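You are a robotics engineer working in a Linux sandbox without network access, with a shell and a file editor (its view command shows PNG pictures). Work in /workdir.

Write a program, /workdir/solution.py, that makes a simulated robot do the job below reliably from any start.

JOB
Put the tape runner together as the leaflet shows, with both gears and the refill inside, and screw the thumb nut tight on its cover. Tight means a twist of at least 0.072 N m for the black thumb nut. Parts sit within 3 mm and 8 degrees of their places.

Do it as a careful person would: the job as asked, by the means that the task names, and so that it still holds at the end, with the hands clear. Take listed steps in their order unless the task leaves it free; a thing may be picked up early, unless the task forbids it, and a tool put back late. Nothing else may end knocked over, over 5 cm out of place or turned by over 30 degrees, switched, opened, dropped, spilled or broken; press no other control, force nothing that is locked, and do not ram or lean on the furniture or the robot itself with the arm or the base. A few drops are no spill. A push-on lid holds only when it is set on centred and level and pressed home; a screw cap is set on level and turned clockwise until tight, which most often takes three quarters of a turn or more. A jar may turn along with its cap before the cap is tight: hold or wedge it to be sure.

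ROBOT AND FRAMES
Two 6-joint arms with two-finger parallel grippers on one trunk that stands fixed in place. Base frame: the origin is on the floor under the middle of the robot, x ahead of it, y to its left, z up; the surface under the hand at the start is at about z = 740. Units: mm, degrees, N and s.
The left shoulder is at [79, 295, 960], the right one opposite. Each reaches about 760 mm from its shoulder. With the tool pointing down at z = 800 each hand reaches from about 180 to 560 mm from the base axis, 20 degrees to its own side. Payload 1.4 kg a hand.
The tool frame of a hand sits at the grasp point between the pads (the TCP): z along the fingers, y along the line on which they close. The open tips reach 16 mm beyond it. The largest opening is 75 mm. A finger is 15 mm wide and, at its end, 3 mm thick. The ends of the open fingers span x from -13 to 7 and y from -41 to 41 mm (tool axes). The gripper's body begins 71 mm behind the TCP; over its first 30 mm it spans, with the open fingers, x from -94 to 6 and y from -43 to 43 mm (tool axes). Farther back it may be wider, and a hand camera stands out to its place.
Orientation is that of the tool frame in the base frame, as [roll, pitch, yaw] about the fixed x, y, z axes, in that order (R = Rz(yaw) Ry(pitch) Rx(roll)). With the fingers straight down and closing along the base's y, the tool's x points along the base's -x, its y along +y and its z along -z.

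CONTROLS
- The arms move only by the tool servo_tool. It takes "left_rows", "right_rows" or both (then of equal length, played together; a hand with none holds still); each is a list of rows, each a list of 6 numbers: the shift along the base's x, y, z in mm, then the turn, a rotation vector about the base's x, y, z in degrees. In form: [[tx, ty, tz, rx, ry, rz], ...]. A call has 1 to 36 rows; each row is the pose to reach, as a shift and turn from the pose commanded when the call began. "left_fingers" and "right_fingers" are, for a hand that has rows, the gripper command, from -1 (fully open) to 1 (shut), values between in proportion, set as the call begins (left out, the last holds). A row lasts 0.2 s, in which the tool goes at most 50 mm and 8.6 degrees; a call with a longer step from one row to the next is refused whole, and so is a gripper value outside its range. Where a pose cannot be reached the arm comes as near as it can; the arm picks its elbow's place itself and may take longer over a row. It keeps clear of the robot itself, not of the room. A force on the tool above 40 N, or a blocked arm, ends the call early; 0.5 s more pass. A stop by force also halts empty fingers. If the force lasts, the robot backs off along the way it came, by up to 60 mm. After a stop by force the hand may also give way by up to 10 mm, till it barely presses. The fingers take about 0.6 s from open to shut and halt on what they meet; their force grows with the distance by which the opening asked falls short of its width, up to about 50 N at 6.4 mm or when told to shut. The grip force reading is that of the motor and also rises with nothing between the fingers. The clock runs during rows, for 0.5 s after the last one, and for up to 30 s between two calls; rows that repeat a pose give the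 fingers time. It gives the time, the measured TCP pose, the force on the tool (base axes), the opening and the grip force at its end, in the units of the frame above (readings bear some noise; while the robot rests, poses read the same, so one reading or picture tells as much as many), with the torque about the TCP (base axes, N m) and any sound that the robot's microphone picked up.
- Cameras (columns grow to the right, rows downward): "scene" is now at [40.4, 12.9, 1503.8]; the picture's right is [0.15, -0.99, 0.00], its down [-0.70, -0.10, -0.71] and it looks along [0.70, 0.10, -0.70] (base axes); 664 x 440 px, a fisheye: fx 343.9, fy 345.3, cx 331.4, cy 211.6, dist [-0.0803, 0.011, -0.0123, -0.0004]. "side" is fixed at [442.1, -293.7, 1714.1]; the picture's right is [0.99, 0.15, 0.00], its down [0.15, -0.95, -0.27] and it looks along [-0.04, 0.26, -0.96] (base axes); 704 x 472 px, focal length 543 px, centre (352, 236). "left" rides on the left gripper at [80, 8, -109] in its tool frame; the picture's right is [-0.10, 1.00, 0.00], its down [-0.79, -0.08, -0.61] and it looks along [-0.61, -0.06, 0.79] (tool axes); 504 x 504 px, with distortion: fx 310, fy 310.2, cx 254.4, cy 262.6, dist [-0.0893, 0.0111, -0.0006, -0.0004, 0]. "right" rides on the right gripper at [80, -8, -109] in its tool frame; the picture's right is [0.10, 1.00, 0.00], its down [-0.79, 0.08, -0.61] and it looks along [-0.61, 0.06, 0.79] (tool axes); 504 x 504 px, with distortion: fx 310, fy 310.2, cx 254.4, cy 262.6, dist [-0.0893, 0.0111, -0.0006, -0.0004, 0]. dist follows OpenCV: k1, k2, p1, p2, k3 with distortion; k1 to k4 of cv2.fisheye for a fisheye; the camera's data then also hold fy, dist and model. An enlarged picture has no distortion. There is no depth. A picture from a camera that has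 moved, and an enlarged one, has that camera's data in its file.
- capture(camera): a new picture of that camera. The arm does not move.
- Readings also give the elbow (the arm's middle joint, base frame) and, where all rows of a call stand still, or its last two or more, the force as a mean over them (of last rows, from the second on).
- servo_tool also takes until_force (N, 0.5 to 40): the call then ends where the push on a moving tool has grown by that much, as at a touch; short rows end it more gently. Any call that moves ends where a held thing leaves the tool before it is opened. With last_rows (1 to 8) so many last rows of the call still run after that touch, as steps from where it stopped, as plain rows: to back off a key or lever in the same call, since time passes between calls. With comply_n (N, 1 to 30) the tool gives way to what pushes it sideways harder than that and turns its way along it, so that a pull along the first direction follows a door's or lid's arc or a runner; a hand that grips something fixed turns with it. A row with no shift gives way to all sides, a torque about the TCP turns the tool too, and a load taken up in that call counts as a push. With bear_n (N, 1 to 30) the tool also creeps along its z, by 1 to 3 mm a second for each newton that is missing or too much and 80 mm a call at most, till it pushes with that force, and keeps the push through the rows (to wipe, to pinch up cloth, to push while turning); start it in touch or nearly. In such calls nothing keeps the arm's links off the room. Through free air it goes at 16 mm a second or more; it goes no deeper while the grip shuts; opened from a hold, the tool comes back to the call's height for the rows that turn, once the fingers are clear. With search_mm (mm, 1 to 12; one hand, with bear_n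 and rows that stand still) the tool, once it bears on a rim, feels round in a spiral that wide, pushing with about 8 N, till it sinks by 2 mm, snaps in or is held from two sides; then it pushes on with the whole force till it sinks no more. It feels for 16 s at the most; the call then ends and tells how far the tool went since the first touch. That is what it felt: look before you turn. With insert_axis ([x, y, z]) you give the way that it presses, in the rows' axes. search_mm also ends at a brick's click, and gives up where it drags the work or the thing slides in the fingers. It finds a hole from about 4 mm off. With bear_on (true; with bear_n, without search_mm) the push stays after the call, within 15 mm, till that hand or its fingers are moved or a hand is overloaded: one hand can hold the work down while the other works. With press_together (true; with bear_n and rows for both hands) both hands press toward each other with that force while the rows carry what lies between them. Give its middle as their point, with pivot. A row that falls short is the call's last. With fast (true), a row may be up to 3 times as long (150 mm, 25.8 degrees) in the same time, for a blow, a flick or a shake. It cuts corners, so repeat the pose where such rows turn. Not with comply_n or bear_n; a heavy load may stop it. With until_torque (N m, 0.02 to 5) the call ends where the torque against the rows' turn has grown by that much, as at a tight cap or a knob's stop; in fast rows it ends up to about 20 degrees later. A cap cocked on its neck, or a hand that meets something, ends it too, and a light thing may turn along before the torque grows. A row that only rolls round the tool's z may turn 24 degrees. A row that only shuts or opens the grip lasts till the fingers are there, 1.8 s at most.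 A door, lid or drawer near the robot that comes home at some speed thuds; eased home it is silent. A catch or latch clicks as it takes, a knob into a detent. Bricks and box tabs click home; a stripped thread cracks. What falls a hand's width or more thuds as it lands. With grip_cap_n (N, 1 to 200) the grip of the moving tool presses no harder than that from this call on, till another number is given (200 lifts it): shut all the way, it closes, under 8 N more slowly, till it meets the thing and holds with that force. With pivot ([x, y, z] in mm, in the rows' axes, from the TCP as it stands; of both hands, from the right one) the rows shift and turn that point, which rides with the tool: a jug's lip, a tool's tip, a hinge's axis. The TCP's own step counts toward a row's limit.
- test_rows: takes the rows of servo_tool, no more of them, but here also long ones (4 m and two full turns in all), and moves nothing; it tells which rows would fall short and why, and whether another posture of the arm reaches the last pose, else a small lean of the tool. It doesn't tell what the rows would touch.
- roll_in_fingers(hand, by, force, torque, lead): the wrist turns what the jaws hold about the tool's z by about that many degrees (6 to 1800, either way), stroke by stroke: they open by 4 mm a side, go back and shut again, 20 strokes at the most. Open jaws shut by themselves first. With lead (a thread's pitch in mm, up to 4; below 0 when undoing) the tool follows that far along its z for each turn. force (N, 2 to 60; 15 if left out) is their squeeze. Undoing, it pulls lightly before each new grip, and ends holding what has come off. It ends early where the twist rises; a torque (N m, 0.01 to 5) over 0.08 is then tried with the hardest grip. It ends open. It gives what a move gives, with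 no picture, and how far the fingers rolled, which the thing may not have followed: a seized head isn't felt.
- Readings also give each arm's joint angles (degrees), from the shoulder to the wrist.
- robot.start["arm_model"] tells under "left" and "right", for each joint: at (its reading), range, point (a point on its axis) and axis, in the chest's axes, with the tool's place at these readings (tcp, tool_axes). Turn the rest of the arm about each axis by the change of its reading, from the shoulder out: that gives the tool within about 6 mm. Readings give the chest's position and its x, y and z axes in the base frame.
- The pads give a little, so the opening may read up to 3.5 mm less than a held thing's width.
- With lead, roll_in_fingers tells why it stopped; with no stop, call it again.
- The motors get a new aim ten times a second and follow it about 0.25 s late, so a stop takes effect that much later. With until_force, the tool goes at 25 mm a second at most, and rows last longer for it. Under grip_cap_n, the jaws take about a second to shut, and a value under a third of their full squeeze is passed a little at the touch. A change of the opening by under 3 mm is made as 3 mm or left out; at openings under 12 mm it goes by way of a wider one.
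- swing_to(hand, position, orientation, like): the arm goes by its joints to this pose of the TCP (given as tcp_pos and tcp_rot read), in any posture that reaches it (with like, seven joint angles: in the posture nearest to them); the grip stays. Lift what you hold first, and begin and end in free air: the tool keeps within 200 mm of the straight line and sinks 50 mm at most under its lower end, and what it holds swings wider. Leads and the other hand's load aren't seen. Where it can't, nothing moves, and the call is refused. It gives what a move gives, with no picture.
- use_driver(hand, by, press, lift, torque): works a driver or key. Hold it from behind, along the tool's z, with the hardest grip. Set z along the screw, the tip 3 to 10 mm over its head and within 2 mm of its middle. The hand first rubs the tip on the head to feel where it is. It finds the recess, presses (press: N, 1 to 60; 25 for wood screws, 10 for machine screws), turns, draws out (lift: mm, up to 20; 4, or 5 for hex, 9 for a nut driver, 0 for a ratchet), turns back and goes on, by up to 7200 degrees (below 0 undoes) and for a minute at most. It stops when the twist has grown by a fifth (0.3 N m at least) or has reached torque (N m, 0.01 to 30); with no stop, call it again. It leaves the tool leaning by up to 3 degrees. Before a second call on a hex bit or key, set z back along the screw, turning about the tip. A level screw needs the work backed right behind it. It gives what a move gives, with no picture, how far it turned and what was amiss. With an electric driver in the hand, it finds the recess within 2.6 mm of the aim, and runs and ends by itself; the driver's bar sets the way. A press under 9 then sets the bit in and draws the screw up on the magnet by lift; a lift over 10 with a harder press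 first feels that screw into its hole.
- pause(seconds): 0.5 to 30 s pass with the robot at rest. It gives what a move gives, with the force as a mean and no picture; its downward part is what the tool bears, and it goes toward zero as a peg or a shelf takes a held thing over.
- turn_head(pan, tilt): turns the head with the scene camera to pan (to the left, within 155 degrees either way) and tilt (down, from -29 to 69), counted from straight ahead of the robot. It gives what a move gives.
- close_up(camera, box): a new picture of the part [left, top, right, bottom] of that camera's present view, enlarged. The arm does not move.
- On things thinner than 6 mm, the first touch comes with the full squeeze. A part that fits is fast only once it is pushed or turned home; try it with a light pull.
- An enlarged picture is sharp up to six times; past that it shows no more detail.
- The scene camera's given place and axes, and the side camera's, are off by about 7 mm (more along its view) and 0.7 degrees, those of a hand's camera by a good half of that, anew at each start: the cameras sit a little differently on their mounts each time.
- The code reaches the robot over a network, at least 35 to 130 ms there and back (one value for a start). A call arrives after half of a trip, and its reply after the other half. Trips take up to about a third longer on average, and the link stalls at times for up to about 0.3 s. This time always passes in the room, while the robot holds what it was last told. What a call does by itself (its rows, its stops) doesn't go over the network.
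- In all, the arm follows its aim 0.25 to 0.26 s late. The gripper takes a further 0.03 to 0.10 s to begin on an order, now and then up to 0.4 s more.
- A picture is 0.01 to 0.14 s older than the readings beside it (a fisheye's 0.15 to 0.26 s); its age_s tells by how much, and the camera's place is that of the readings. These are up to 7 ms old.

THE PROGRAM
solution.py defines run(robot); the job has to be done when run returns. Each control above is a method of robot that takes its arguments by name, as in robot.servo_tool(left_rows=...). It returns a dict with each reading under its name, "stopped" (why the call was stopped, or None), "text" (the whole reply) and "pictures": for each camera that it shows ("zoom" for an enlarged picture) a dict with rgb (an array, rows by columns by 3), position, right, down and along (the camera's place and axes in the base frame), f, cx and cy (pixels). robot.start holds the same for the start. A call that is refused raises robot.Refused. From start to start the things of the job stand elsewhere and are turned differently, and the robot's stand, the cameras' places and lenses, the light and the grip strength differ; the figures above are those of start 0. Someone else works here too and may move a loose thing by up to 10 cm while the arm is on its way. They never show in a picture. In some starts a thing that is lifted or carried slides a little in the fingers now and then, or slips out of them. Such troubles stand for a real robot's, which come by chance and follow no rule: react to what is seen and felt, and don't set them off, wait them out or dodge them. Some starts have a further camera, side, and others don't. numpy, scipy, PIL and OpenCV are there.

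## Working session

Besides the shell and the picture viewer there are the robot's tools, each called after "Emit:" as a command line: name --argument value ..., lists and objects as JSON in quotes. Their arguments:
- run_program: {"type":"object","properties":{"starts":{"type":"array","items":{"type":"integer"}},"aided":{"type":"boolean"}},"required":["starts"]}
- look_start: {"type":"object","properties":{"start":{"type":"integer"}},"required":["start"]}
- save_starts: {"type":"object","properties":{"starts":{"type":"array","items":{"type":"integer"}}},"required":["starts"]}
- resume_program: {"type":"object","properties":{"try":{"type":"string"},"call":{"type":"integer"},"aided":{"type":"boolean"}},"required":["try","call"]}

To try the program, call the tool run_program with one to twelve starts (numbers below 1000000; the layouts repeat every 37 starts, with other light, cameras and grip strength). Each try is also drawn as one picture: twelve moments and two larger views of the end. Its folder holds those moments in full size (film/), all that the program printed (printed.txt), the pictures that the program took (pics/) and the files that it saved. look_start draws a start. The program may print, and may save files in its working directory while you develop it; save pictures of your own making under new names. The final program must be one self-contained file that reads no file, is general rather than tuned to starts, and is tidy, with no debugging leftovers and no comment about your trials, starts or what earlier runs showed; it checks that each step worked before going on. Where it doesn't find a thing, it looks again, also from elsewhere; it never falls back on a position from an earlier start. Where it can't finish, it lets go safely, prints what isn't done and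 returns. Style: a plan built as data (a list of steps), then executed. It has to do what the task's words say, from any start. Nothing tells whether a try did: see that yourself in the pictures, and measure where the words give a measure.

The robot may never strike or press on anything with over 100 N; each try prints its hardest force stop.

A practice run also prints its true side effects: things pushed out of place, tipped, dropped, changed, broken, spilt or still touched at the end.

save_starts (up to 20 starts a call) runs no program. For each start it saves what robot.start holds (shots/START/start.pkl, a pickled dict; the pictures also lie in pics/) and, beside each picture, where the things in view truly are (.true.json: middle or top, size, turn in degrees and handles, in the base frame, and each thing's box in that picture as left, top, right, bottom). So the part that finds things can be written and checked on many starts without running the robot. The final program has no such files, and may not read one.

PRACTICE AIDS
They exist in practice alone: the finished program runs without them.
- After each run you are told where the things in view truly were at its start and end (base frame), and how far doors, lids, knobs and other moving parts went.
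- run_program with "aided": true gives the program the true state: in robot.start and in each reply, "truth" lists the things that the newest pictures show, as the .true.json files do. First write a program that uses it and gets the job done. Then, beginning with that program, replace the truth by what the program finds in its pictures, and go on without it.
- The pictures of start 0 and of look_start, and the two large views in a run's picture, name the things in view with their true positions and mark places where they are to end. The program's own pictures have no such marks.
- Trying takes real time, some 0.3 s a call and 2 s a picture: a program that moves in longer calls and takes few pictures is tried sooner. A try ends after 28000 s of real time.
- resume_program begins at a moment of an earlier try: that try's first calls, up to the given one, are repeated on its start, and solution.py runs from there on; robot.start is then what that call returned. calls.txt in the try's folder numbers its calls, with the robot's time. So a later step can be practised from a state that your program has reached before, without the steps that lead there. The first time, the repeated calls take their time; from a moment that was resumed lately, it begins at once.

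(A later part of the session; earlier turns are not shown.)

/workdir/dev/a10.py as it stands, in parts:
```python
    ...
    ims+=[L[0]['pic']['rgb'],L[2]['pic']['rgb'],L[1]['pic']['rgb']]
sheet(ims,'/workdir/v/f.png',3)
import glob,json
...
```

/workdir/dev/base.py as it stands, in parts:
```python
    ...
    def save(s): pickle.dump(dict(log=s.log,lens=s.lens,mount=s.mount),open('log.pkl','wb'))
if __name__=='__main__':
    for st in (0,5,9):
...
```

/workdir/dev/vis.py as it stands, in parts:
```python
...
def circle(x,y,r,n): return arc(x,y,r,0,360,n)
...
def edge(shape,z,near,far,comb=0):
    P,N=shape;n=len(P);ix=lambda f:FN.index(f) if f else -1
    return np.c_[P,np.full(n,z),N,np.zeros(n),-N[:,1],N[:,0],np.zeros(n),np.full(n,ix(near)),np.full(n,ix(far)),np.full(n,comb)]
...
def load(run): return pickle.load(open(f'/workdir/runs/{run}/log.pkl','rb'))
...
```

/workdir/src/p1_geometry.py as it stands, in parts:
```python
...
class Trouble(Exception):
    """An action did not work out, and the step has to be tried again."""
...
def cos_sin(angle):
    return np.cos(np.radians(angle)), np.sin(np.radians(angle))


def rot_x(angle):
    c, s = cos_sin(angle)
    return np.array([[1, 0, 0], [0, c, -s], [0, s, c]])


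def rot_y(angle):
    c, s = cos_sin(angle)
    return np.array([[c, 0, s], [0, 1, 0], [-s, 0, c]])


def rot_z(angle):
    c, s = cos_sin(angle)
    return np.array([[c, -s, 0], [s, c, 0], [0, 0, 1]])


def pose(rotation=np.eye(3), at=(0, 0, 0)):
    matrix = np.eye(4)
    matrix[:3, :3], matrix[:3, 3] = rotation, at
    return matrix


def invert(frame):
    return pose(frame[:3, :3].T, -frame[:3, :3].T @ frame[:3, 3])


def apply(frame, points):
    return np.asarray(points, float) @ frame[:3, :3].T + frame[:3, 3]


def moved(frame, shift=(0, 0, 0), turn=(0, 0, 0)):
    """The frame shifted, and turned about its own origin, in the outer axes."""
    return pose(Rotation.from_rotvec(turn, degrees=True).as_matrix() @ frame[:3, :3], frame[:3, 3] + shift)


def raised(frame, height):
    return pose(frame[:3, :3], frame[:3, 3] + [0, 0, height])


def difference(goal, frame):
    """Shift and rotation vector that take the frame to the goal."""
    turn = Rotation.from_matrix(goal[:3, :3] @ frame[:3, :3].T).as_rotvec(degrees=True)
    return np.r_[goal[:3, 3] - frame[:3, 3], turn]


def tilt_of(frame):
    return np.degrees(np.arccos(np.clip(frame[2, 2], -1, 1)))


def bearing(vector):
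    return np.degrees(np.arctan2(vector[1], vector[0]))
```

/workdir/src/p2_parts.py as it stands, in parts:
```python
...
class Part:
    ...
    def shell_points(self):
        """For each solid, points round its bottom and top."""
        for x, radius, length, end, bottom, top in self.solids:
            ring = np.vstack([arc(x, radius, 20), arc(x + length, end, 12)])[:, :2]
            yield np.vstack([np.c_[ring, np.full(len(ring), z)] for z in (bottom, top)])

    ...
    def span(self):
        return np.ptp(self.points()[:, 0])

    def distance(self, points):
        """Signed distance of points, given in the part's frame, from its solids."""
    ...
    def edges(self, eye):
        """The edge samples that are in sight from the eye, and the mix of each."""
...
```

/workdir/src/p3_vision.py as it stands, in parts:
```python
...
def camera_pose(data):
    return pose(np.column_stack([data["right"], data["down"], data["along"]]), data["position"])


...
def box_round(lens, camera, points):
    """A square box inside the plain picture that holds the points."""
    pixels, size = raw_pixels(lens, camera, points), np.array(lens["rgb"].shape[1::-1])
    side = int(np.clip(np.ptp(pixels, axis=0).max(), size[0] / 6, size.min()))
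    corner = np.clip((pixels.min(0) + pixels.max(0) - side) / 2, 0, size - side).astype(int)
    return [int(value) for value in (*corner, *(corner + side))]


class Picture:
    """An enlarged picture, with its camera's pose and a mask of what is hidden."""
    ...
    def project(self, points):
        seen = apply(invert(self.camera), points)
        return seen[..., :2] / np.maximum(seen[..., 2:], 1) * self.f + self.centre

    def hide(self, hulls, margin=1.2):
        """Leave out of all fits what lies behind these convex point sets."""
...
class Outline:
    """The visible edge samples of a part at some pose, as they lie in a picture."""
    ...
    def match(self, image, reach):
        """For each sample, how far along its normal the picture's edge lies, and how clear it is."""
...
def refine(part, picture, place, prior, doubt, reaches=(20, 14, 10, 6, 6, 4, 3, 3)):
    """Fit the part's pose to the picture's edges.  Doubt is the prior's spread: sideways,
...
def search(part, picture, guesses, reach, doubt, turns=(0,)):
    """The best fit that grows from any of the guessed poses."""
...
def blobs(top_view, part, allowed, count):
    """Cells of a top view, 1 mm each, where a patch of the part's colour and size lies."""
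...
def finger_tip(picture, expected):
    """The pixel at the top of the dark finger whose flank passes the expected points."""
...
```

```bash
cd /workdir/src
cat > p4_arm.py <<'E'
# --------------------------------------------------------------------------------- arms

DOWN = np.diag([-1., 1., -1.])
TOOL_OFFSET = np.array([44, 0, 166.3])
UPPER_ARM, FOREARM, WRIST = 264, np.array([245, 0, 60]), np.array([0, 0, -74])
LOWEST, HIGHEST = np.array([-100, -60, 24, -85, 20, -116]), np.array([100, 100, 142, 85, 160, 116])
PARKED = np.array([-43, 9, 106, 65, 90, 0])
OPEN = 75


def forward(side, q):
    """Tool pose at the six joint angles; side is 1 for the left arm and -1 for the right."""
    swing, pitch = rot_z(-side * q[0]), rot_y(q[1] + q[2] + q[3] - 180)
    wrist = [20, 0, 0] + rot_y(q[1]) @ [0, 0, UPPER_ARM] + rot_y(q[1] + q[2] - 90) @ FOREARM + pitch @ WRIST
    rotation = swing @ pitch @ rot_x(side * (q[4] - 90)) @ rot_z(side * q[5]) @ DOWN
    return pose(rotation, [60, 300 * side, 960] + swing @ wrist + rotation @ TOOL_OFFSET)


def inverse(side, goal):
    """Joint angles for a tool pose, or None beyond the arm's length."""
    wrist = goal[:3, 3] - goal[:3, :3] @ TOOL_OFFSET - [60, 300 * side, 960]
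    swing = bearing(wrist)
    local = rot_z(-swing) @ goal[:3, :3] @ DOWN
    roll, pitch = np.degrees(np.arcsin(np.clip(-local[1, 2], -1, 1))), bearing(local[[2, 0], 2])
    out, _, up = [np.hypot(*wrist[:2]) - 20, 0, wrist[2]] - rot_y(pitch) @ WRIST
    forearm = np.linalg.norm(FOREARM)
    cosine = (out ** 2 + up ** 2 - UPPER_ARM ** 2 - forearm ** 2) / (2 * UPPER_ARM * forearm)
    if abs(cosine) > 1:
        return None
    bend = np.arccos(cosine)
    shoulder = bearing([up, out]) - bearing([UPPER_ARM + forearm * cosine, forearm * np.sin(bend)])
    elbow = np.degrees(bend) + bearing(FOREARM[::2])
    return np.array([-side * swing, shoulder, elbow, pitch + 180 - shoulder - elbow, 90 + side * roll,
                     side * bearing(local[1, [1, 0]])])


def finger_hulls(width):
    """Convex pieces of both fingers, in the tool's frame."""
    sections = ((16, -4.5, 7, 3), (-2, -19.5, 7, 5.5), (-40, -50, 7, 24))  # z, x from, x to, thickness
    return [np.array([[x, side * (width / 2 + y), z] for z, back, front, thickness in pair
                      for x in (back, front) for y in (0, thickness)])
            for side in (1, -1) for pair in (sections[:2], sections[1:])]


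def hand_points(width):
    """Corners of the fingers, the gripper's body and the camera, in the tool's frame."""
    body = itertools.product((-94, -44, 6), (-43, 0, 43), (-71, -130))
    camera = itertools.product((60, 100), (-30, 0, 30), (-92, -128))
    return np.vstack(finger_hulls(width) + [list(body), list(camera)])


class Link:
    """The robot's controls, with the newest readings."""

    def __init__(self, robot):
        self.robot, self.readings = robot, robot.start

    def call(self, control, **arguments):
        try:
            reply = getattr(self.robot, control)(**arguments)
        except self.robot.Refused as refusal:
            raise Trouble(f"{control} was refused: {refusal}") from refusal
        if "left_tcp_pos" in reply:
            self.readings = reply
        return reply

    def close_up(self, camera, box):
        return self.call("close_up", camera=camera, box=box)["pictures"]["zoom"]


class Arm:
    """One arm.  Its poses are true ones: the readings, corrected by the calibration."""

    def __init__(self, link, name):
        self.link, self.name, self.side = link, name, 1 if name == "left" else -1
        self.lens = link.readings["pictures"][name]
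        self.drawn_mount = invert(self.read_pose()) @ camera_pose(self.lens)
        self.adopt(np.zeros(18))
        self.parked = False
        self.load = None  # (part, its pose in the tool's frame) while something is held

    def adopt(self, errors):
        """Take on joint zero errors and the errors of the camera's mount and of the base."""
        self.zero = errors[:6]
        self.mount = moved(self.drawn_mount, errors[6:9], errors[9:12])
        shoulder = pose(at=(60, 300 * self.side, 960))
        self.base = moved(shoulder, errors[12:15], errors[15:18]) @ invert(shoulder)

    def reading(self, name):
        return np.array(self.link.readings[f"{self.name}_{name}"])

    def read_pose(self):
        return pose(Rotation.from_euler("xyz", self.reading("tcp_rot"), degrees=True).as_matrix(),
                    self.reading("tcp_pos"))

    def joints(self):
        q = inverse(self.side, self.read_pose())
        return self.reading("joint angles")[[0, 1, 3, 4, 5, 6]] if q is None else q

    def tool(self, q=None):
        return self.base @ forward(self.side, (self.joints() if q is None else q) + self.zero)

    def solve(self, goal):
        q = inverse(self.side, invert(self.base) @ goal)
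        if q is None or (q - self.zero < LOWEST).any() or (q - self.zero > HIGHEST).any():
            return None
        return q - self.zero

    def strain(self, goal):
        """How near a pose takes the joints to their ends; infinite if it cannot be taken."""
        q = self.solve(goal)
        if q is None or apply(goal, self.mount[:3, 3])[0] < 165:
            return np.inf
        margin = np.minimum(q - LOWEST, HIGHEST - q) / [1, 1, 1.3, 1, 1, .8]
        return np.inf if margin.min() < 4 else (np.maximum(0, 2 - margin / 10) ** 2).sum()

    def azimuth(self, point):
        return bearing(np.array(point[:2]) - [60, 300 * self.side])

    def rows(self, path):
        start = self.read_pose()
        return [difference(forward(self.side, q), start).tolist() for q in path]

    def servo(self, rows, fingers=None, **options):
        if fingers is not None:
            options[f"{self.name}_fingers"] = float(1 - 2 * min(fingers, OPEN) / OPEN)
        reply = self.link.call("servo_tool", **{f"{self.name}_rows": rows}, **options)
        if self.load and fingers is None and self.reading("width") < self.load[0].grip_width - 6:
            raise Trouble(f"the {self.load[0].name} slipped out of the fingers")
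        return reply

    def follow(self, waypoints, step=30):
        """Go through joint waypoints in rows of limited length."""
        path, q = [], self.joints()
        for waypoint in waypoints:
            gap = difference(forward(self.side, waypoint), forward(self.side, q))
            count = int(max(np.linalg.norm(gap[:3]) / step, np.linalg.norm(gap[3:]) / 7,
                            np.abs(waypoint - q).max() / 9)) + 1
            path += list(np.linspace(q, waypoint, count + 1)[1:])
            q = waypoint
        for first in range(0, len(path), 18):
            rows = self.rows(path[first:first + 18])
            reply = self.servo(rows + rows[-1:] * (first + 18 >= len(path)))
            if reply["stopped"]:
                raise Trouble(f"the {self.name} arm was stopped: {reply['stopped']}")
        if np.linalg.norm(difference(self.tool(q), self.tool())[:3]) > 25:
            raise Trouble(f"the {self.name} arm fell short")

    def route(self, goal, start, level=False):
        """Waypoints that take the TCP straight to the goal; if level, nothing dips on the way."""
        end = self.solve(goal)
        if end is None:
            raise Trouble(f"a pose is beyond the {self.name} arm's reach")
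        first = self.tool(start)
        points = hand_points(self.reading("width"))
        if self.load:
            points = np.vstack([points, apply(self.load[1], self.load[0].points())])
        floor = min(apply(frame, points)[:, 2].min() for frame in (first, goal))
        waypoints = []
        for share in np.linspace(0, 1, 2 + int(max(np.abs(end - start).max() / 6.5,
                                                   np.linalg.norm(goal[:3, 3] - first[:3, 3]) / 28)))[1:]:
            blend = start + share * (end - start)
            frame = pose(self.tool(blend)[:3, :3], first[:3, 3] + share * (goal[:3, 3] - first[:3, 3]))
            q = self.solve(raised(frame, level * max(0, floor - apply(frame, points)[:, 2].min())))
            waypoints.append(blend if q is None else q)
        return waypoints

    def gate(self, q):
        """The drawn-in posture from which the arm comes out of, or goes back to, its parking place."""
        return np.r_[np.clip(q[0], PARKED[0], 15), PARKED[1:]]

    def way_to(self, goal):
        if not self.parked or self.solve(goal) is None:
            return self.route(goal, self.joints(), level=True)
        gate = self.gate(self.solve(goal))
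        return [gate] + self.route(goal, gate, level=True)

    def can_take(self, *goals):
        """Whether the robot agrees that the arm gets to these poses, clear of its own body."""
        path = self.way_to(goals[0])
        for goal in goals[1:]:
            path += self.route(goal, path[-1])
        path = path[::-(1 + len(path) // 34)][::-1]
        return "fall short" not in self.link.call("test_rows", **{f"{self.name}_rows": self.rows(path)})["text"]

    def travel(self, goal):
        path, self.parked = self.way_to(goal), False
        self.follow(path)

    def slide(self, goal, step=10):
        self.follow(self.route(goal, self.joints()), step)

    def rise(self, height):
        """Go straight up till the fingers and their load are at least this high over the board."""
        points = apply(self.load[1], self.load[0].points()) if self.load else hand_points(OPEN)
        for _ in range(3):
            missing = BOARD_TOP + height - apply(self.tool(), points)[:, 2].min()
            if missing > 1:
                lifts = [moved(self.tool(), rot_z(self.azimuth(self.tool()[:3, 3])) @ [-back, 0, missing + 5])
                         for back in (0, 3, 8, 20, 40)]
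                self.slide(next((lift for lift in lifts if self.solve(lift) is not None), lifts[0]), 15)

    def park(self):
        if not self.parked:
            self.rise(45)
            gate = self.gate(self.joints())
            self.follow(self.route(self.tool(gate), self.joints(), level=True) + [PARKED], 40)
            self.parked = True

    def nudge(self, step, **options):
        """One small move of the command: a shift and a rotation vector."""
        q = inverse(self.side, invert(self.base) @ moved(self.tool(), step[:3], step[3:]))
        if q is None:
            raise Trouble(f"the {self.name} arm is at the end of its reach")
        return self.servo(self.rows([q - self.zero]), **options)

    def settle(self, goal, sideways=.8, upright=1.2, tries=6):
        """Work off what the joints' friction leaves between the tool and the goal."""
        for _ in range(tries):
            gap = difference(goal, self.tool())
            if np.hypot(*gap[:2]) < sideways and abs(gap[2]) < upright and np.linalg.norm(gap[3:]) < .9:
                break
            self.nudge(np.clip(.85 * gap, -5, 5))
        return difference(goal, self.tool())

    def open(self, width=OPEN):
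        self.load = None
        self.servo([[0] * 6], fingers=width)

    def shut(self, force):
        self.servo([[0] * 6] * 2, fingers=0, grip_cap_n=force)
        return self.reading("width")

    def picture(self, points, margin=0):
        """An enlarged picture of these points and a margin round them, with the fingers masked."""
        camera = self.tool() @ self.mount
        points = np.vstack([points + camera[:3, :2] @ [margin * k, margin * k] for k in (1, -1)])
        data = self.link.close_up(self.name, box_round(self.lens, camera, points))
        fingers = [apply(self.tool(), hull) for hull in finger_hulls(self.reading("width"))]
        return Picture(data, self.tool() @ self.mount).hide(fingers)

    def viewpoints(self, target, spin=0, roll=0, lean=5, clearance=45):
        """Tool poses, the best first, from which the camera has the target in front of the fingers."""
        options = []
        for more, height in itertools.product((0, 10, 20, 30, -15), (0, 30, 70)):
            rotation = rot_z(self.azimuth(target)) @ rot_y(-lean - more) @ rot_x(roll) @ rot_z(spin) @ DOWN
            z = BOARD_TOP + clearance + height - (hand_points(OPEN) @ rotation[2]).min()
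            offset = rotation @ self.mount[:3, 3]
            for row in (-.3, 0):
                ray = rotation @ self.mount[:3, :3] @ [0, row, 1]
                if ray[2] < -.42:
                    frame = pose(rotation, target + ray * (z + offset[2] - target[2]) / ray[2] - offset)
                    options.append((self.strain(frame) + abs(more) / 12 + height / 30 + 2 * row, len(options), frame))
        return [frame for cost, _, frame in sorted(options) if np.isfinite(cost)]

    def go_to_see(self, target, **manner):
        for frame in self.viewpoints(target, **manner)[:4]:
            if self.can_take(frame):
                self.travel(frame)
                return True
        return False


E
cat > p5_calibration.py <<'E'
# -------------------------------------------------------------------------- calibration

CALIBRATION_VIEWS = (dict(lean=10, clearance=70), dict(spin=-85, clearance=55), dict(spin=-45, lean=20, roll=18),
                     dict(lean=32), dict(spin=45, lean=20, roll=-18), dict(spin=85), dict(lean=12))
SPARE_VIEWS = (dict(spin=-25, lean=25), dict(spin=25, lean=25), dict(spin=-60, lean=10, clearance=70),
               dict(spin=60, lean=10, clearance=70))
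ERROR_SPREAD = np.array([.5, 1, 1, 4, 3, 3] + [5] * 3 + [.4] * 3 + [20] * 3 + [.6, .6, 3])


def tip_point(side, width):
    return np.array([7, side * (width / 2 + 1.8), 16])


def solve_errors(arm, shell, sightings, tips):
    """Give the arm the errors that best explain its sightings of the shell and of its finger tips."""
    middle = pose(at=(20, 0, 10))

    def misses(errors):
        arm.adopt(errors)
        parts = [errors / ERROR_SPREAD]
        for q, seen in sightings:
            parts.append(difference(arm.tool(q) @ arm.mount @ seen @ middle, shell @ middle) / np.repeat([.6, .25], 3))
        for point, ray in tips:
            seen = apply(invert(arm.mount), point)
            parts.append((seen[:2] - ray * seen[2]) / .15)
        return np.concatenate(parts)

    result = least_squares(misses, np.zeros(18), loss="soft_l1", x_scale=ERROR_SPREAD)
    return np.sqrt(np.mean(misses(result.x)[18:] ** 2))


def sight_tips(arm):
    """Rays to the tips of the open fingers, in the camera's frame."""
    tips = []
    for side in (1, -1):
        point = tip_point(side, arm.reading("width"))
        picture = arm.picture(apply(arm.tool(), [point]), 22)
        flank = [point + [-4, across, -down] for across in np.arange(-6, 7, 1.5) for down in (8, 12)]
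        pixel = finger_tip(picture, apply(arm.tool(), flank))
        if pixel is not None and np.linalg.norm(pixel - picture.project(apply(arm.tool(), point))) < picture.f / 25:
            tips.append((point, (pixel - picture.centre) / picture.f))
    return tips


def calibrate(arm, shell):
    """Look at the shell from several sides and work out the arm's and the camera's errors."""
    sightings, tips, misfit = [], [], np.inf
    for index, manner in enumerate(CALIBRATION_VIEWS + SPARE_VIEWS):
        if index >= len(CALIBRATION_VIEWS) and len(sightings) >= 6 and len(tips) == 2 and misfit < 1.5:
            break
        if not arm.go_to_see(apply(shell, SHELL.middle()), **manner):
            continue
        reach = 50 if not sightings else 25 if len(sightings) < 3 else 12
        picture = arm.picture(apply(shell, SHELL.points()), reach)
        guesses = [moved(shell, picture.camera[:3, 2] * depth) for depth in (0, -reach / 3, reach / 3)]
        place, quality = search(SHELL, picture, guesses, reach, (40, 40, 10, 10), (-6, -3, 0, 3, 6))
        if quality < .5:
            continue
        sightings.append((arm.joints(), invert(picture.camera) @ place))
        if len(tips) < 2 and len(sightings) >= 4:
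            tips = sight_tips(arm)
        misfit = solve_errors(arm, shell, sightings, tips)
    if len(sightings) < 4 or misfit > 3:
        raise Trouble(f"the {arm.name} arm could not be calibrated")


E
cat > /workdir/src/build.sh <<'E'
#!/bin/sh
cd /workdir/src; cat p[0-9]_*.py > /workdir/main.py
E
chmod +x build.sh; ./build.sh; cd /workdir; python -c "
from main import *
import numpy as np
print(inverse(1,pose(rot_z(43)@DOWN,[240,470,900])))
for P in (SHELL,RED_GEAR,REFILL,COVER,NUT): print(P.middle(),P.span(),len(P.edges(np.array([60,40,130.]))[0]))
"
```

```text
[-43.30858351   7.16423645 115.48069493  57.35506862  90.
  -0.30858351]
[28.02540676  0.         13.7       ] 109.38598390477506 342
[0. 0. 7.] 38.51984528321037 197
[35.64699531  0.          5.        ] 107.66067532499713 322
[27.99813269  0.          8.85      ] 109.3314357725688 216
[0. 0. 5.] 21.72914349309303 185
```

```bash
cd /workdir/src
sed -i 's/^PARKED = .*/PARKED = np.array([-43, 7, 115, 58, 90, 0])/' p4_arm.py
cat > p6_bench.py <<'E'
# ---------------------------------------------------------------------------- the bench

CARRY = 36        # height over the board at which parts are carried, clear of the stud
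MAP_X, MAP_Y = np.arange(150, 820), np.arange(-520, 540)


class Bench:
    """Where the shell and the parts are, and how they are found."""

    def __init__(self, link, arms):
        self.link, self.arms = link, arms
        self.shell, self.places, self.fitted = None, {}, []
        self.lens = None

    def beyond_board(self, points):
        """How far points lie outside the board, along and across it."""
        return np.abs(apply(invert(self.shell), points)[..., :2] - BOARD_MIDDLE) - BOARD_HALF

    def floor(self, points):
        return BOARD_TOP - BOARD_THICKNESS * (self.beyond_board(points).max(-1) > 2)

    def head_picture(self, points):
        data = self.link.close_up("scene", box_round(self.lens, camera_pose(self.lens), points))
        return Picture(data, camera_pose(data))

    def top_view(self):
        """The bench as from straight above, in logarithms of the colours."""
        cells = np.stack(np.meshgrid(MAP_X, MAP_Y, [BOARD_TOP + 6], indexing="ij"), -1)[:, :, 0]
        halves = []
        for half in np.array_split(cells, 2, axis=1):
            picture = self.head_picture(half[::60, ::48].reshape(-1, 3))
            halves.append(cv2.remap(picture.logs, picture.project(half).astype(np.float32), None,
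                                    cv2.INTER_LINEAR, borderMode=cv2.BORDER_REPLICATE))
        return cells, np.hstack(halves)

    def identify(self, part, cells, top_view, allowed):
        """Of the patches that could be the part, the one whose close-up fits it best."""
        fits = []
        for cell in blobs(top_view, part, allowed, 3):
            guess = pose(at=(*cells[cell][:2], BOARD_TOP))
            reach = part.span() - part.radius + 20
            picture = self.head_picture(apply(guess, [[-reach, 0, 0], [reach, 0, 0], [0, -reach, 0], [0, reach, 0]]))
            fits.append(search(part, picture, [guess], .8 * part.radius, (50, .3, .3 if part is SHELL else 8, 50),
                               (0,) if part.round else range(0, 360, 8)))
        place, quality = max(fits, key=lambda fit: fit[1], default=(None, 0))
        return place if quality > .25 else None

    def survey(self, parts, head=(0, 58)):
        """Take the arms out of the head camera's view and find the parts with it."""
        for arm in self.arms:
            arm.park()
        if self.lens is None or head != self.head:
            self.link.call("turn_head", pan=head[0], tilt=head[1])
            self.lens, self.head = self.link.call("capture", camera="scene")["pictures"]["scene"], head
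        cells, top_view = self.top_view()
        allowed = cells[..., 0] > 185
        if self.shell is None:
            place = self.identify(SHELL, cells, top_view, allowed & (cells[..., 0] < 680) & (abs(cells[..., 1]) < 330))
            if place is None:
                raise Trouble("the shell is not in sight")
            self.shell = pose(rot_z(bearing(place[:, 0])), (*place[:2, 3], BOARD_TOP))
        local = apply(invert(self.shell), cells)
        allowed &= (self.beyond_board(cells).max(-1) < 170) & (local[..., 1] < LEAFLET_FOOT + 20)
        for part in parts:
            taken = SHELL.distance(local * [1, 1, 0] + [0, 0, 1]) < 3 if part is NUT else np.False_
            self.places[part] = self.identify(part, cells, top_view, allowed & ~taken)

    def resting_poses(self, part, place):
        """Ways in which a part seen about here may lie: flat, or tipped over the board's edge."""
        level = pose(rot_z(bearing(place[:, 0])), (*place[:2, 3], BOARD_TOP))
        beyond = self.beyond_board(apply(level, part.points()))
        guesses = [level] if beyond.max(1).min() < 12 else []
        if beyond.max(1).min() > -12:
            guesses.append(raised(level, -BOARD_THICKNESS))
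        outward = np.sign(apply(invert(self.shell), level[:3, 3])[:2] - BOARD_MIDDLE)
        middle = pose(at=part.middle())
        for axis in (0, 1):
            if beyond[:, axis].min() < 12 and beyond[:, axis].max() > -12:
                hinge = np.cross([0, 0, 1], self.shell[:3, axis] * outward[axis])
                guesses += [moved(level @ middle, (0, 0, -2), hinge * tilt) @ invert(middle)
                            for tilt in ((22, 42) if part.round else (10, 20))]
        return guesses

    def steadied(self, place):
        """The pose made level if it is that of a part lying flat."""
        if tilt_of(place) > 2.5:
            return place
        return pose(rot_z(bearing(place[:, 0])), place[:3, 3])

    def inspect(self, arm, part):
        """Measure a loose part with a hand camera, from a second side if need be."""
        rough = self.places[part]
        for spin in (0, 45, -45):
            if arm.go_to_see(apply(rough, part.middle()), spin=spin):
                picture = arm.picture(apply(rough, part.points()), 18)
                place, quality = search(part, picture, [rough] + self.resting_poses(part, rough), 20, (30, 6, 8, 20),
                                        (0,) if part.round else (-10, -5, 0, 5, 10))
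                if quality > .5:
                    self.places[part] = self.steadied(place)
                    return
                if quality < .2:
                    break
        self.places[part] = None
        raise Trouble(f"the {part.name} is not where it was seen")

    def seat_of(self, part, shell=None):
        return (self.shell if shell is None else shell) @ pose(at=part.seat)

    def sight_shell(self, arm, prior, doubt, others=()):
        """The shell as this arm sees it from where it stands."""
        picture = arm.picture(apply(prior, SHELL.points()), 6)
        covering = [(part, self.seat_of(part, prior)) for part in self.fitted] + list(others)
        if arm.load:
            covering.append((arm.load[0], arm.tool() @ arm.load[1]))
        for part, place in covering:
            picture.hide([apply(place, points) for points in part.shell_points()], 2)
        return refine(SHELL, picture, prior, prior, doubt, (10, 6, 6, 4, 3, 3))

    def sight_load(self, arm):
        """Measure how the held part sits in the fingers."""
        part, hold = arm.load
        expected = arm.tool() @ hold
        picture = arm.picture(apply(expected, part.points()), 5)
        fit = refine(part, picture, expected, expected, (3, 3, 4, 6), (14, 10, 6, 6, 4, 3, 3))
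        if fit[1] < .65:
            pinch = pose(at=apply(arm.tool(), [1, 0, 12]))
            guesses = [moved(pinch, turn=arm.tool()[:3, 1] * swing) @ invert(pinch) @ expected
                       for swing in (0, 10, -10, 22, -22)]
            fit = max(fit, search(part, picture, guesses, 8, (6, 5, 8, 20), (0,) if part.round else range(-35, 36, 5)),
                      key=lambda candidate: candidate[1])
        if fit[1] < .35:
            raise Trouble(f"the {part.name} cannot be made out in the fingers")
        arm.load = part, invert(arm.tool()) @ fit[0]

    def crowding(self, frame, width, ignoring):
        """Cost of how near the hand comes to things at this pose; infinite if it meets one."""
        points = apply(frame, hand_points(width))
        if (points[:, 2] < self.floor(points) + 1).any():
            return np.inf
        low = points[points[:, 2] < BOARD_TOP + CARRY]
        things = [(SHELL, self.shell, 0)] + [(part, place, 2) for part, place in self.places.items()
                                             if part is not ignoring and place is not None]
        for part, place, margin in things:
            if len(low) and part.distance(apply(invert(place), low)).min() < margin:
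                return np.inf
        local = apply(invert(self.shell), points)
        return max(0, (local[:, 1] - .45 * (local[:, 2] + BOARD_THICKNESS)).max() - LEAFLET_FOOT + 15) / 6


E
cat > p7_planning.py <<'E'
# ----------------------------------------------------------------------------- planning

@dataclass
class Hold:
    """A way to hold a part: the tool's pose in the part's frame."""
    tool: np.ndarray
    lean: float
    skew: float
    opening: float


def holds(part):
    """All the holds that are considered.  Leaning the hand about the fingers' line adds reach."""
    if part.round:
        yaws = [(yaw, 0) for yaw in range(0, 360, 15)]
    else:
        yaws = [(end + skew, skew) for end in (0, 180) for skew in part.grip_skews]
    for (yaw, skew), lean in itertools.product(yaws, (-14, 0, 10, 20, 30, 40, 50)):
        rotation = rot_z(yaw) @ rot_y(-lean) @ DOWN
        tip = np.array([1 + max(lean, 0) / 12, 0, 16])
        lowest = min(rotation[2] @ ([x, 0, 16] - tip) for x in (-4.5, 7))
        shift = rot_z(yaw) @ [0, 0, 0]
        yield Hold(pose(rotation, shift + [0, 0, part.grip_floor - lowest] - rotation @ tip), lean, skew,
                   min(OPEN, part.grip_width + 14 + abs(skew) / 3))


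class Planner:
    """Chooses arm and hold, and a place on the board to change the hold where one will not do."""

    def __init__(self, bench):
        self.bench = bench

    def reach_cost(self, arm, part, frame, opening):
        cost = arm.strain(frame)
        if np.isfinite(cost):
            cost += arm.strain(raised(frame, CARRY)) / 2 + self.bench.crowding(frame, opening, part)
        return cost

    def pick_cost(self, arm, part, place, hold):
        cost = self.reach_cost(arm, part, place @ hold.tool, hold.opening)
        return cost + (hold.lean / 30) ** 2 + (hold.skew / 16) ** 2

    def seating(self, arm, part, tool):
        """Cost and pose, in the shell's frame, of seating a part that is held like this."""
        lean = tilt_of(tool @ pose(DOWN))
        options = []
        for yaw in range(0, 360, 10) if part.round else (0,):
            seat = pose(rot_z(yaw), part.seat)
            frame = self.bench.shell @ seat @ tool
            turned = abs((bearing(-frame[:, 0]) - arm.azimuth(frame[:3, 3]) + 180) % 360 - 180)
            options.append((self.reach_cost(arm, part, frame, part.grip_width + 8) + turned / 200, seat))
        cost, seat = min(options, key=lambda option: option[0])
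        return cost + (lean / 17) ** 2, seat

    def seating_holds(self, part):
        """The holds, with their arm and cost, in which the part can go onto the shell."""
        options, known = [], {}
        for arm, hold in itertools.product(self.bench.arms, holds(part)):
            if abs(hold.skew) <= 10 and hold.lean <= 40:
                key = (arm, hold.lean) if part.round else id(hold)
                if not part.round or key not in known:
                    known[key] = self.seating(arm, part, hold.tool)[0] + abs(hold.skew) / 8
                if np.isfinite(known[key]):
                    options.append((known[key], arm, hold))
        return options

    def spots(self, part, seating_holds):
        """Free places on the board, with the cost of taking the part from there to the shell."""
        bench, found = self.bench, []
        things = [(SHELL, bench.shell)] + [item for item in bench.places.items()
                                           if item[0] is not part and item[1] is not None]
        cheapest = sorted(seating_holds, key=lambda option: option[0])[:48]
        for x, y, yaw in itertools.product(range(-200, 201, 50), range(-90, 91, 45),
                                           (0,) if part.round else range(0, 360, 30)):
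            place = bench.shell @ pose(rot_z(yaw), (*(BOARD_MIDDLE + [x, y]), 0))
            points = apply(place, part.points() * [1, 1, 0] + [0, 0, 1])
            if bench.beyond_board(points).max() < -8 and all(
                    other.distance(apply(invert(at), points) * [1, 1, 0] + [0, 0, 1]).min() > 24 for other, at in things):
                cost = np.inf
                for seating_cost, arm, hold in cheapest:
                    if seating_cost < cost:
                        cost = min(cost, seating_cost + self.pick_cost(arm, part, place, hold))
                if np.isfinite(cost):
                    found.append((cost, place))
        return sorted(found, key=lambda spot: spot[0])[:90]

    def staging(self, arm, part, tool, opening, spots):
        """Cost and pose of the best spot at which a part held like this can be laid down."""
        best = np.inf, None
        for cost, spot in spots:
            for yaw in range(0, 360, 30) if part.round else (0,):
                if cost < best[0]:
                    place = spot @ pose(rot_z(yaw))
                    total = cost + self.reach_cost(arm, part, place @ tool, opening)
                    best = min(best, (total, place), key=lambda option: option[0])
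        return best

    def plans(self, part):
        """Ways to take the part, the best first: (arm, hold, whether it goes straight onto the shell)."""
        place, seating_holds = self.bench.places[part], self.seating_holds(part)
        plans = [(cost + self.pick_cost(arm, part, place, hold), arm, hold, True) for cost, arm, hold in seating_holds]
        if min((plan[0] for plan in plans), default=np.inf) > 5:
            spots = self.spots(part, seating_holds)
            picks = [(self.pick_cost(arm, part, place, hold), arm, hold)
                     for arm, hold in itertools.product(self.bench.arms, holds(part))]
            for cost, arm, hold in sorted(picks, key=lambda pick: pick[0])[:12]:
                plans.append((3 + cost + self.staging(arm, part, hold.tool, hold.opening, spots)[0], arm, hold, False))
        return [plan[1:] for plan in sorted(plans, key=lambda plan: plan[0]) if np.isfinite(plan[0])]


E
cat > p8_job.py <<'E'
# ------------------------------------------------------------------------------ the job

class Job:
    def __init__(self, robot):
        self.link = Link(robot)
        self.arms = [Arm(self.link, name) for name in ("left", "right")]
        self.bench = Bench(self.link, self.arms)
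        self.planner = Planner(self.bench)

    def use(self, arm):
        for other in self.arms:
            if other is not arm:
                other.park()
        return arm

    def prepare(self, _):
        self.bench.survey([RED_GEAR, BLUE_GEAR, REFILL, COVER, NUT])
        for arm in self.arms:
            calibrate(self.use(arm), self.bench.shell)

    def locate(self, part):
        bench = self.bench
        if bench.places.get(part) is None:
            bench.survey([other for other in bench.places if other not in bench.fitted])
        if bench.places[part] is None:
            raise Trouble(f"the {part.name} is not in sight")
        plans = self.planner.plans(part)
        nearest = max(self.arms, key=lambda arm: arm.side * bench.places[part][1, 3])
        bench.inspect(self.use(plans[0][0] if plans else nearest), part)

    def pick(self, part):
        """Take the part up; returns the arm and whether the hold suits the shell."""
        bench, place = self.bench, self.bench.places[part]
        for arm, hold, direct in self.planner.plans(part)[:10]:
            above = place @ pose(at=(0, 0, part.height - part.grip_floor + 20)) @ hold.tool
            high = raised(above, max(0, BOARD_TOP + CARRY + 16 - above[2, 3]))
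            if arm.solve(above) is not None and arm.solve(high) is not None \
                    and self.use(arm).can_take(high, above, place @ hold.tool):
                break
        else:
            raise Trouble(f"no hand can take the {part.name} where it lies")
        arm.travel(high)
        arm.open(hold.opening)
        arm.slide(above)
        picture = arm.picture(apply(place, part.points()), 8)
        place, quality = search(part, picture, [place], 8, (5, 1.5, 1.5, 5))
        if quality < .4:
            bench.places[part] = None
            raise Trouble(f"the {part.name} has been moved")
        bench.places[part] = place = bench.steadied(place)
        goal = place @ hold.tool
        arm.slide(moved(goal, place[:3, 2] * (part.height - part.grip_floor + 4)))
        arm.settle(moved(goal, place[:3, 2] * (part.height - part.grip_floor + 4)), 1.2, 3, 3)
        arm.slide(raised(goal, 1), 5)
        if np.linalg.norm(arm.settle(goal, 1, 1)[:3]) > 3.5:
            raise Trouble(f"the fingers did not get round the {part.name}")
        if not -5 < arm.shut(part.grip_force) - part.grip_width < 3 + abs(hold.skew) / 3:
            raise Trouble(f"the fingers missed the {part.name}")
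        in_hand = invert(arm.tool()) @ place
        in_hand[1, 3] = 0
        arm.load = part, in_hand
        arm.rise(CARRY)
        bench.sight_load(arm)
        return arm, direct

    def let_go(self, arm):
        part = arm.load[0]
        self.bench.places[part] = arm.tool() @ arm.load[1]
        arm.open(arm.reading("width") + 10)
        arm.slide(raised(arm.tool(), part.height + 12))
        arm.rise(CARRY)

    def lay_down(self, arm):
        """Lay the held part on the board so that it can be taken in a better hold."""
        part, tool = arm.load[0], invert(arm.load[1])
        spots = self.planner.spots(part, self.planner.seating_holds(part))
        place = self.planner.staging(arm, part, tool, part.grip_width + 10, spots)[1]
        if place is None:
            raise Trouble(f"there is no room to lay the {part.name} down")
        arm.travel(raised(place @ tool, CARRY + 3))
        self.bench.sight_load(arm)
        goal = place @ invert(arm.load[1])
        arm.slide(raised(goal, 3))
        arm.settle(goal, 3, 1, 4)
        self.let_go(arm)

    def line_up(self, arm):
        """Bring the held part just over its seat; returns the shell's pose and the tool's goal."""
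        bench, part = self.bench, arm.load[0]
        seat = self.planner.seating(arm, part, invert(arm.load[1]))[1]
        over = raised(bench.shell @ seat @ invert(arm.load[1]), CARRY + 3 - part.seat[2] * (part is not NUT))
        aside = min((moved(over, over[:3, 1] * [side, side, 0]) for side in (75, -75)),
                    key=lambda frame: arm.strain(frame) + bench.crowding(frame, OPEN, part))
        arm.travel(aside if np.isfinite(arm.strain(aside)) else over)
        shell, quality = bench.sight_shell(arm, bench.shell, (3, 1.5, .5, 2))
        arm.travel(over)
        arm.slide(raised(shell @ seat @ invert(arm.load[1]), part.guide + 6))
        bench.sight_load(arm)
        shell, quality = bench.sight_shell(arm, shell, (.4, .4, .2, .3))
        return shell, shell @ seat @ invert(arm.load[1])

    def lower(self, arm, goal, guide):
        """Lower the held part to the goal, feeling round wherever it catches; true if it got there."""
        arm.settle(raised(goal, guide + 2.5), .45, 1.5, 10)
        lead, felt, offset = 0, 0, np.zeros(6)
        for _ in range(70):
            gap, before = difference(goal, arm.tool()), arm.tool()[2, 3]
            step = np.zeros(6)
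            if lead < 4.5:
                step = .5 * gap * (1 if -gap[2] > guide - 2 else .3)
                step[2] = -min(2.5, 6 - lead)
            elif -gap[2] < 2:
                break
            elif felt == 30:
                return False
            else:
                felt += 1
                size = min(1, .35 + felt / 24)
                swing = size * np.r_[3.5 * np.array(cos_sin(felt * 100)), 0, 0, 0, 2.5 * np.sin(felt * 2.4)]
                step, offset = swing - offset, swing
            arm.nudge(step)
            lead = max(0, lead + arm.tool()[2, 3] - before - step[2])
        arm.nudge(np.r_[0, 0, lead, 0, 0, 0] - offset)
        return -gap[2] < 2

    def is_seated(self, arm, part, shell):
        bench = self.bench
        arm.open()
        seat = bench.seat_of(part, shell)
        picture = arm.picture(apply(seat, part.points()), 12)
        place, quality = search(part, picture, [bench.places[part], raised(seat, 4)], 5, (2, 4, 5, 5))
        bench.places[part] = place if quality > .3 else None
        gap = difference(seat, place)
        return quality > .3 and np.linalg.norm(gap[:3]) < 2.2 and tilt_of(invert(seat) @ place) < 3

    def insert(self, part):
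        while True:
            self.locate(part)
            arm, direct = self.pick(part)
            if direct:
                break
            self.lay_down(arm)
        for _ in range(3):
            shell, goal = self.line_up(arm)
            if self.lower(arm, goal, part.guide):
                break
            arm.rise(CARRY)
        else:
            raise Trouble(f"the {part.name} would not go down")
        self.let_go(arm)
        if not self.is_seated(arm, part, shell):
            raise Trouble(f"the {part.name} is not in its place")
        self.bench.fitted.append(part)
        del self.bench.places[part]


E
cat > p9_run.py <<'E'
PLAN = [
    ("find the shell and calibrate the arms", Job.prepare, SHELL),
    ("put the red gear on the tall stud", Job.insert, RED_GEAR),
    ("put the blue gear on the short post", Job.insert, BLUE_GEAR),
    ("put the refill over both hubs", Job.insert, REFILL),
    ("put the cover on", Job.insert, COVER),
]


def run(robot):
    job = Job(robot)
    for title, action, part in PLAN:
        action(job, part)
E
./build.sh
cat > /workdir/dev/dbg.py <<'E'
"""Development wrapper: logs fits, moves and truth, and saves the job's state for resuming."""
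import sys, time, pickle, traceback, functools, inspect, os
sys.path.insert(0,'/workdir')
import numpy as np, cv2
import main as M
np.set_printoptions(precision=1,suppress=True,linewidth=200)
LOG=open('dbg.txt','w');FITS=[];S=dict(n=0,truth={},depth=0,t0=time.time(),job=None)
NAMES={'shell':'grey runner shell','red gear':'large red gear','blue gear':'small blue gear','refill':'tape refill','cover':'teal runner cover','thumb nut':'black thumb nut'}
def log(*a): print(f"[{S['n']}]",*a,file=LOG,flush=True)
def ps(P): return 'None' if P is None else f"{P[:3,3]} yaw {M.bearing(P[:,0]):.1f} tilt {M.tilt_of(P):.1f}"
class Rob:
    def __init__(s,r): s.r=r;s.start=r.start;s.Refused=r.Refused
    def __getattr__(s,name):
        f=getattr(s.r,name)
        def g(**kw):
            S['n']+=1;r=f(**kw)
            if r.get('pictures'):
                S['truth']={t['name']:t for t in r.get('truth',[])}
            if r.get('stopped'): log('  STOP',r['stopped'])
            for k in r:
                if 'sound' in k or 'heard' in k: log('  SOUND',k,r[k])
            if name=='test_rows' and 'fall short' in r['text']: log('  TEST',r['text'][:170])
            return r
        return g
_P=M.Picture.__init__
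def pinit(s,data,camera):
    _P(s,data,camera);s.data=data;s.n=S['n'];s.truth=S['truth']
M.Picture.__init__=pinit
PICS={}
def wrapfit(name):
    f=getattr(M,name)
    def g(part,pic,*a,**k):
        S['depth']+=1
        try: r=f(part,pic,*a,**k)
        finally: S['depth']-=1
        if not S['depth']:
            who=inspect.stack()[1].function;t=pic.truth.get(NAMES[part.name])
            log(f'  {who} {part.name} q={r[1]:.2f}',ps(r[0]),f"| true mid-est {np.array(t['centre'])-M.apply(r[0],part.middle())} yaw {t['yaw']} tilt {t['tilt']}" if t else '')
            if pic.n not in PICS: PICS[pic.n]=dict(png=cv2.imencode('.png',pic.data['rgb'])[1],data={k:v for k,v in pic.data.items() if k!='rgb'},camera=pic.camera,truth=pic.truth)
            FITS.append(dict(fn=name,who=who,part=part.name,n=pic.n,hidden=np.packbits(pic.hidden),a=a,k=k,r=r))
        return r
    setattr(M,name,g)
wrapfit('refine');wrapfit('search')
def wrap(cls,name,before=None,after=None):
    f=getattr(cls,name)
    @functools.wraps(f)
    def g(*a,**k):
        if before: before(*a,**k)
        r=f(*a,**k)
        if after: after(r,*a,**k)
        return r
    setattr(cls,name,g)
def nm(a): return [getattr(x,'name','') for x in a if hasattr(x,'name')]
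for n in [n for n in vars(M.Job) if not n.startswith('_') and n!='use']:
    wrap(M.Job,n,before=lambda s,*a,n=n,**k:log(n,nm(a),f"t={time.time()-S['t0']:.0f}"))
wrap(M,'solve_errors',after=lambda r,arm,sh,si,tips:log(f'  cal {arm.name} n={len(si)} tips={len(tips)} misfit {r:.2f} zero',arm.zero,'mount',arm.mount[:3,3],'base',arm.base[:3,3]))
wrap(M.Arm,'settle',after=lambda r,*a,**k:log('  settle',r))
wrap(M.Arm,'shut',after=lambda r,*a,**k:log('  shut',r))
wrap(M.Planner,'plans',after=lambda r,s,p:log('  plans',len(r),[(a.name,round(M.bearing(-h.tool[:,0])),h.lean,h.skew,d) for a,h,d in r[:2]]))
wrap(M.Bench,'sight_load',after=lambda r,s,arm:log('  in hand',arm.load[1][:3,3],'up',np.degrees(arm.load[1][:2,2]),'x',np.degrees(arm.load[1][1,0]).round(1)))
TRACE={'on':False}
wrap(M.Arm,'nudge',after=lambda r,arm,step,**k:TRACE['on'] and log('    nudge',step,'->',(M.difference(arm.tool(),TRACE['goal'])),arm.reading('ft_force')))
def lo(s,arm,goal,*a): TRACE.update(on=True,goal=goal)
wrap(M.Job,'lower',before=lo,after=lambda r,*a:(TRACE.update(on=False),log('  lower ->',r)))
PARTS={p.name:p for p in (M.SHELL,M.RED_GEAR,M.BLUE_GEAR,M.REFILL,M.COVER,M.NUT)}
def snapshot(job,title):
    b=job.bench
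    st=dict(shell=b.shell,places={p.name:v for p,v in b.places.items()},fitted=[p.name for p in b.fitted],
        arms=[dict(zero=a.zero,mount=a.mount,base=a.base,drawn_mount=a.drawn_mount,parked=a.parked,lens=a.lens,load=a.load and (a.load[0].name,a.load[1])) for a in job.arms])
    pickle.dump(st,open(f"state_{S['n']}.pkl",'wb'));log('STATE',title)
def restore(robot,path):
    st=pickle.load(open(path,'rb'));R=Rob(robot);S['n']=int(path.split('_')[-1][:-4])
    R.start=dict(robot.start,pictures={n:a['lens'] for n,a in zip(('left','right'),st['arms'])})
    job=M.Job(R);b=job.bench;b.shell=st['shell'];b.places={PARTS[k]:v for k,v in st['places'].items()};b.fitted=[PARTS[k] for k in st['fitted']]
    for a,d in zip(job.arms,st['arms']):
        a.__dict__.update(d);a.load=d['load'] and (PARTS[d['load'][0]],d['load'][1])
    return job
M.PLAN[:]=[(t,(lambda job,part,f=f,t=t:(getattr(job,f.__name__)(part),snapshot(job,t))[0]),p) for t,f,p in M.PLAN]
def guarded(fn):
    try: fn()
    except Exception:
        log(traceback.format_exc()[-700:]);print(traceback.format_exc()[-200:])
    finally:
        log('END',f"t={time.time()-S['t0']:.0f}");pickle.dump(dict(fits=FITS,pics=PICS),open('fits.pkl','wb'))
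def run(robot): guarded(lambda:M.run(Rob(robot)))
E
cat > /workdir/solution.py <<'E'
import sys; sys.path.insert(0,'/workdir/dev')
from dbg import run
E
cat > /workdir/dev/show.py <<'E'
"""show.py run [filter...]: overlay sheet of logged fits"""
import sys,pickle,glob;sys.path.insert(0,'/workdir')
import numpy as np,cv2,main as M
PARTS={p.name:p for p in (M.SHELL,M.RED_GEAR,M.BLUE_GEAR,M.REFILL,M.COVER,M.NUT)}
def load(run): return pickle.load(open(f'/workdir/runs/{run}/fits.pkl','rb'))
def picture(D,f):
    p=D['pics'][f['n']];rgb=cv2.imdecode(p['png'],1);pic=M.Picture(dict(p['data'],rgb=rgb),p['camera']);pic.rgb=rgb;pic.truth=p['truth']
    pic.hidden=np.unpackbits(f['hidden'])[:pic.hidden.size].reshape(pic.hidden.shape);return pic
def draw(part,pic,place,text='',size=400):
    im=pic.rgb.copy();cs,_=cv2.findContours(pic.hidden,cv2.RETR_LIST,cv2.CHAIN_APPROX_SIMPLE);cv2.drawContours(im,cs,-1,(0,160,255),1)
    o=M.Outline(part,pic,place)
    if len(o.pixels):
        d,w=o.match(pic.plain,3)
        for p,dd,ww in zip(o.pixels,d,w): cv2.circle(im,tuple(np.round(p*8).astype(int)),11,(0,255,0) if abs(dd)<1.5 and ww>.3 else (255,0,255),-1,cv2.LINE_AA,3)
    im=cv2.resize(im,(size,size),interpolation=cv2.INTER_AREA);cv2.putText(im,text,(3,14),0,.5,(0,0,0),3);cv2.putText(im,text,(3,14),0,.5,(255,255,255),1);return im
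def sheet(ims,path='/workdir/v/f.png',n=4):
    h=ims[0].shape[0];n=min(n,len(ims));S=np.zeros((h*((len(ims)+n-1)//n),h*n,3),np.uint8)
    for k,i in enumerate(ims): S[h*(k//n):h*(k//n+1),h*(k%n):h*(k%n+1)]=i
    cv2.imwrite(path,S[...,::-1])
if __name__=='__main__':
    ims=[]
    for a in sys.argv[1:]:
        if '_start' in a: D=load(a);continue
        for f in D['fits']:
            if a==str(f['n']) or (not a.isdigit() and all(x in f['who']+' '+f['part'] for x in a.split(','))):
                ims.append(draw(PARTS[f['part']],picture(D,f),f['r'][0],f"{f['n']} {f['who']} {f['r'][1]:.2f}"))
    sheet(ims[:16])
E
cd /workdir; python -c "import main"
```

```text
(no output)
```

Emit:
run_program --starts '[38]' --aided true

```text
start 38: the program ran to its end; ended at 177 s after 166 calls; force stops 0; side effects: none; picture: runs/010_start38/film.png
truly, at the start (base frame, mm): large red gear middle [359.0, 141.0, 756.0], turned 165.0 degrees; small blue gear middle [397.0, -253.0, 747.0], turned -143.0 degrees; tape refill middle [549.0, 152.0, 745.0], turned -96.0 degrees; teal runner cover middle [510.0, -111.0, 758.0], turned -55.0 degrees; black thumb nut middle [313.0, 59.0, 754.0], turned -23.0 degrees; runner parts board middle [395.0, 80.0, 747.0], turned -90.0 degrees; grey runner shell middle [430.0, 76.0, 762.0], turned -90.0 degrees; red foam heart middle [537.0, -489.0, 754.0], turned -90.0 degrees; foam sticker f middle [540.0, -423.0, 754.0], turned -90.0 degrees; foam sticker o middle [540.0, -555.0, 754.0], turned -90.0 degrees; foam sticker c middle [618.0, -489.0, 754.0], turned -90.0 degrees; foam sticker p middle [618.0, -423.0, 754.0], turned -90.0 degrees; foam sticker n middle [618.0, -555.0, 754.0], turned -90.0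 degrees; tape runner leaflet middle [708.0, 76.0, 873.0], turned -96.0 degrees
truly, at the end (base frame, mm): large red gear middle [430.0, 101.0, 758.0], turned 71.0 degrees; small blue gear middle [397.0, -253.0, 747.0], turned -143.0 degrees; tape refill middle [549.0, 152.0, 745.0], turned -96.0 degrees; teal runner cover middle [510.0, -111.0, 758.0], turned -55.0 degrees; black thumb nut middle [313.0, 59.0, 754.0], turned -23.0 degrees; grey runner shell middle [430.0, 74.0, 762.0], turned -90.0 degrees; runner parts board middle [395.0, 80.0, 747.0], turned -90.0 degrees; tape runner leaflet middle [708.0, 76.0, 873.0], turned -96.0 degrees; red foam heart middle [537.0, -489.0, 754.0], turned -90.0 degrees; foam sticker f middle [540.0, -423.0, 754.0], turned -90.0 degrees; foam sticker o middle [540.0, -555.0, 754.0], turned -90.0 degrees; foam sticker c middle [618.0, -489.0, 754.0], turned -90.0 degrees; foam sticker p middle [618.0, -423.0, 754.0], turned -90.0 degrees; foam sticker n middle [618.0, -555.0, 754.0], turned -90.0 degrees
dir/dev/dbg.py", line 49, in g
    r=f(*a,**k)
  File "/workdir/main.py", line 1157, in insert
    raise Trouble(f"the {part.name} is not in its place")
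main.Trouble: the red gear is not in its place
```

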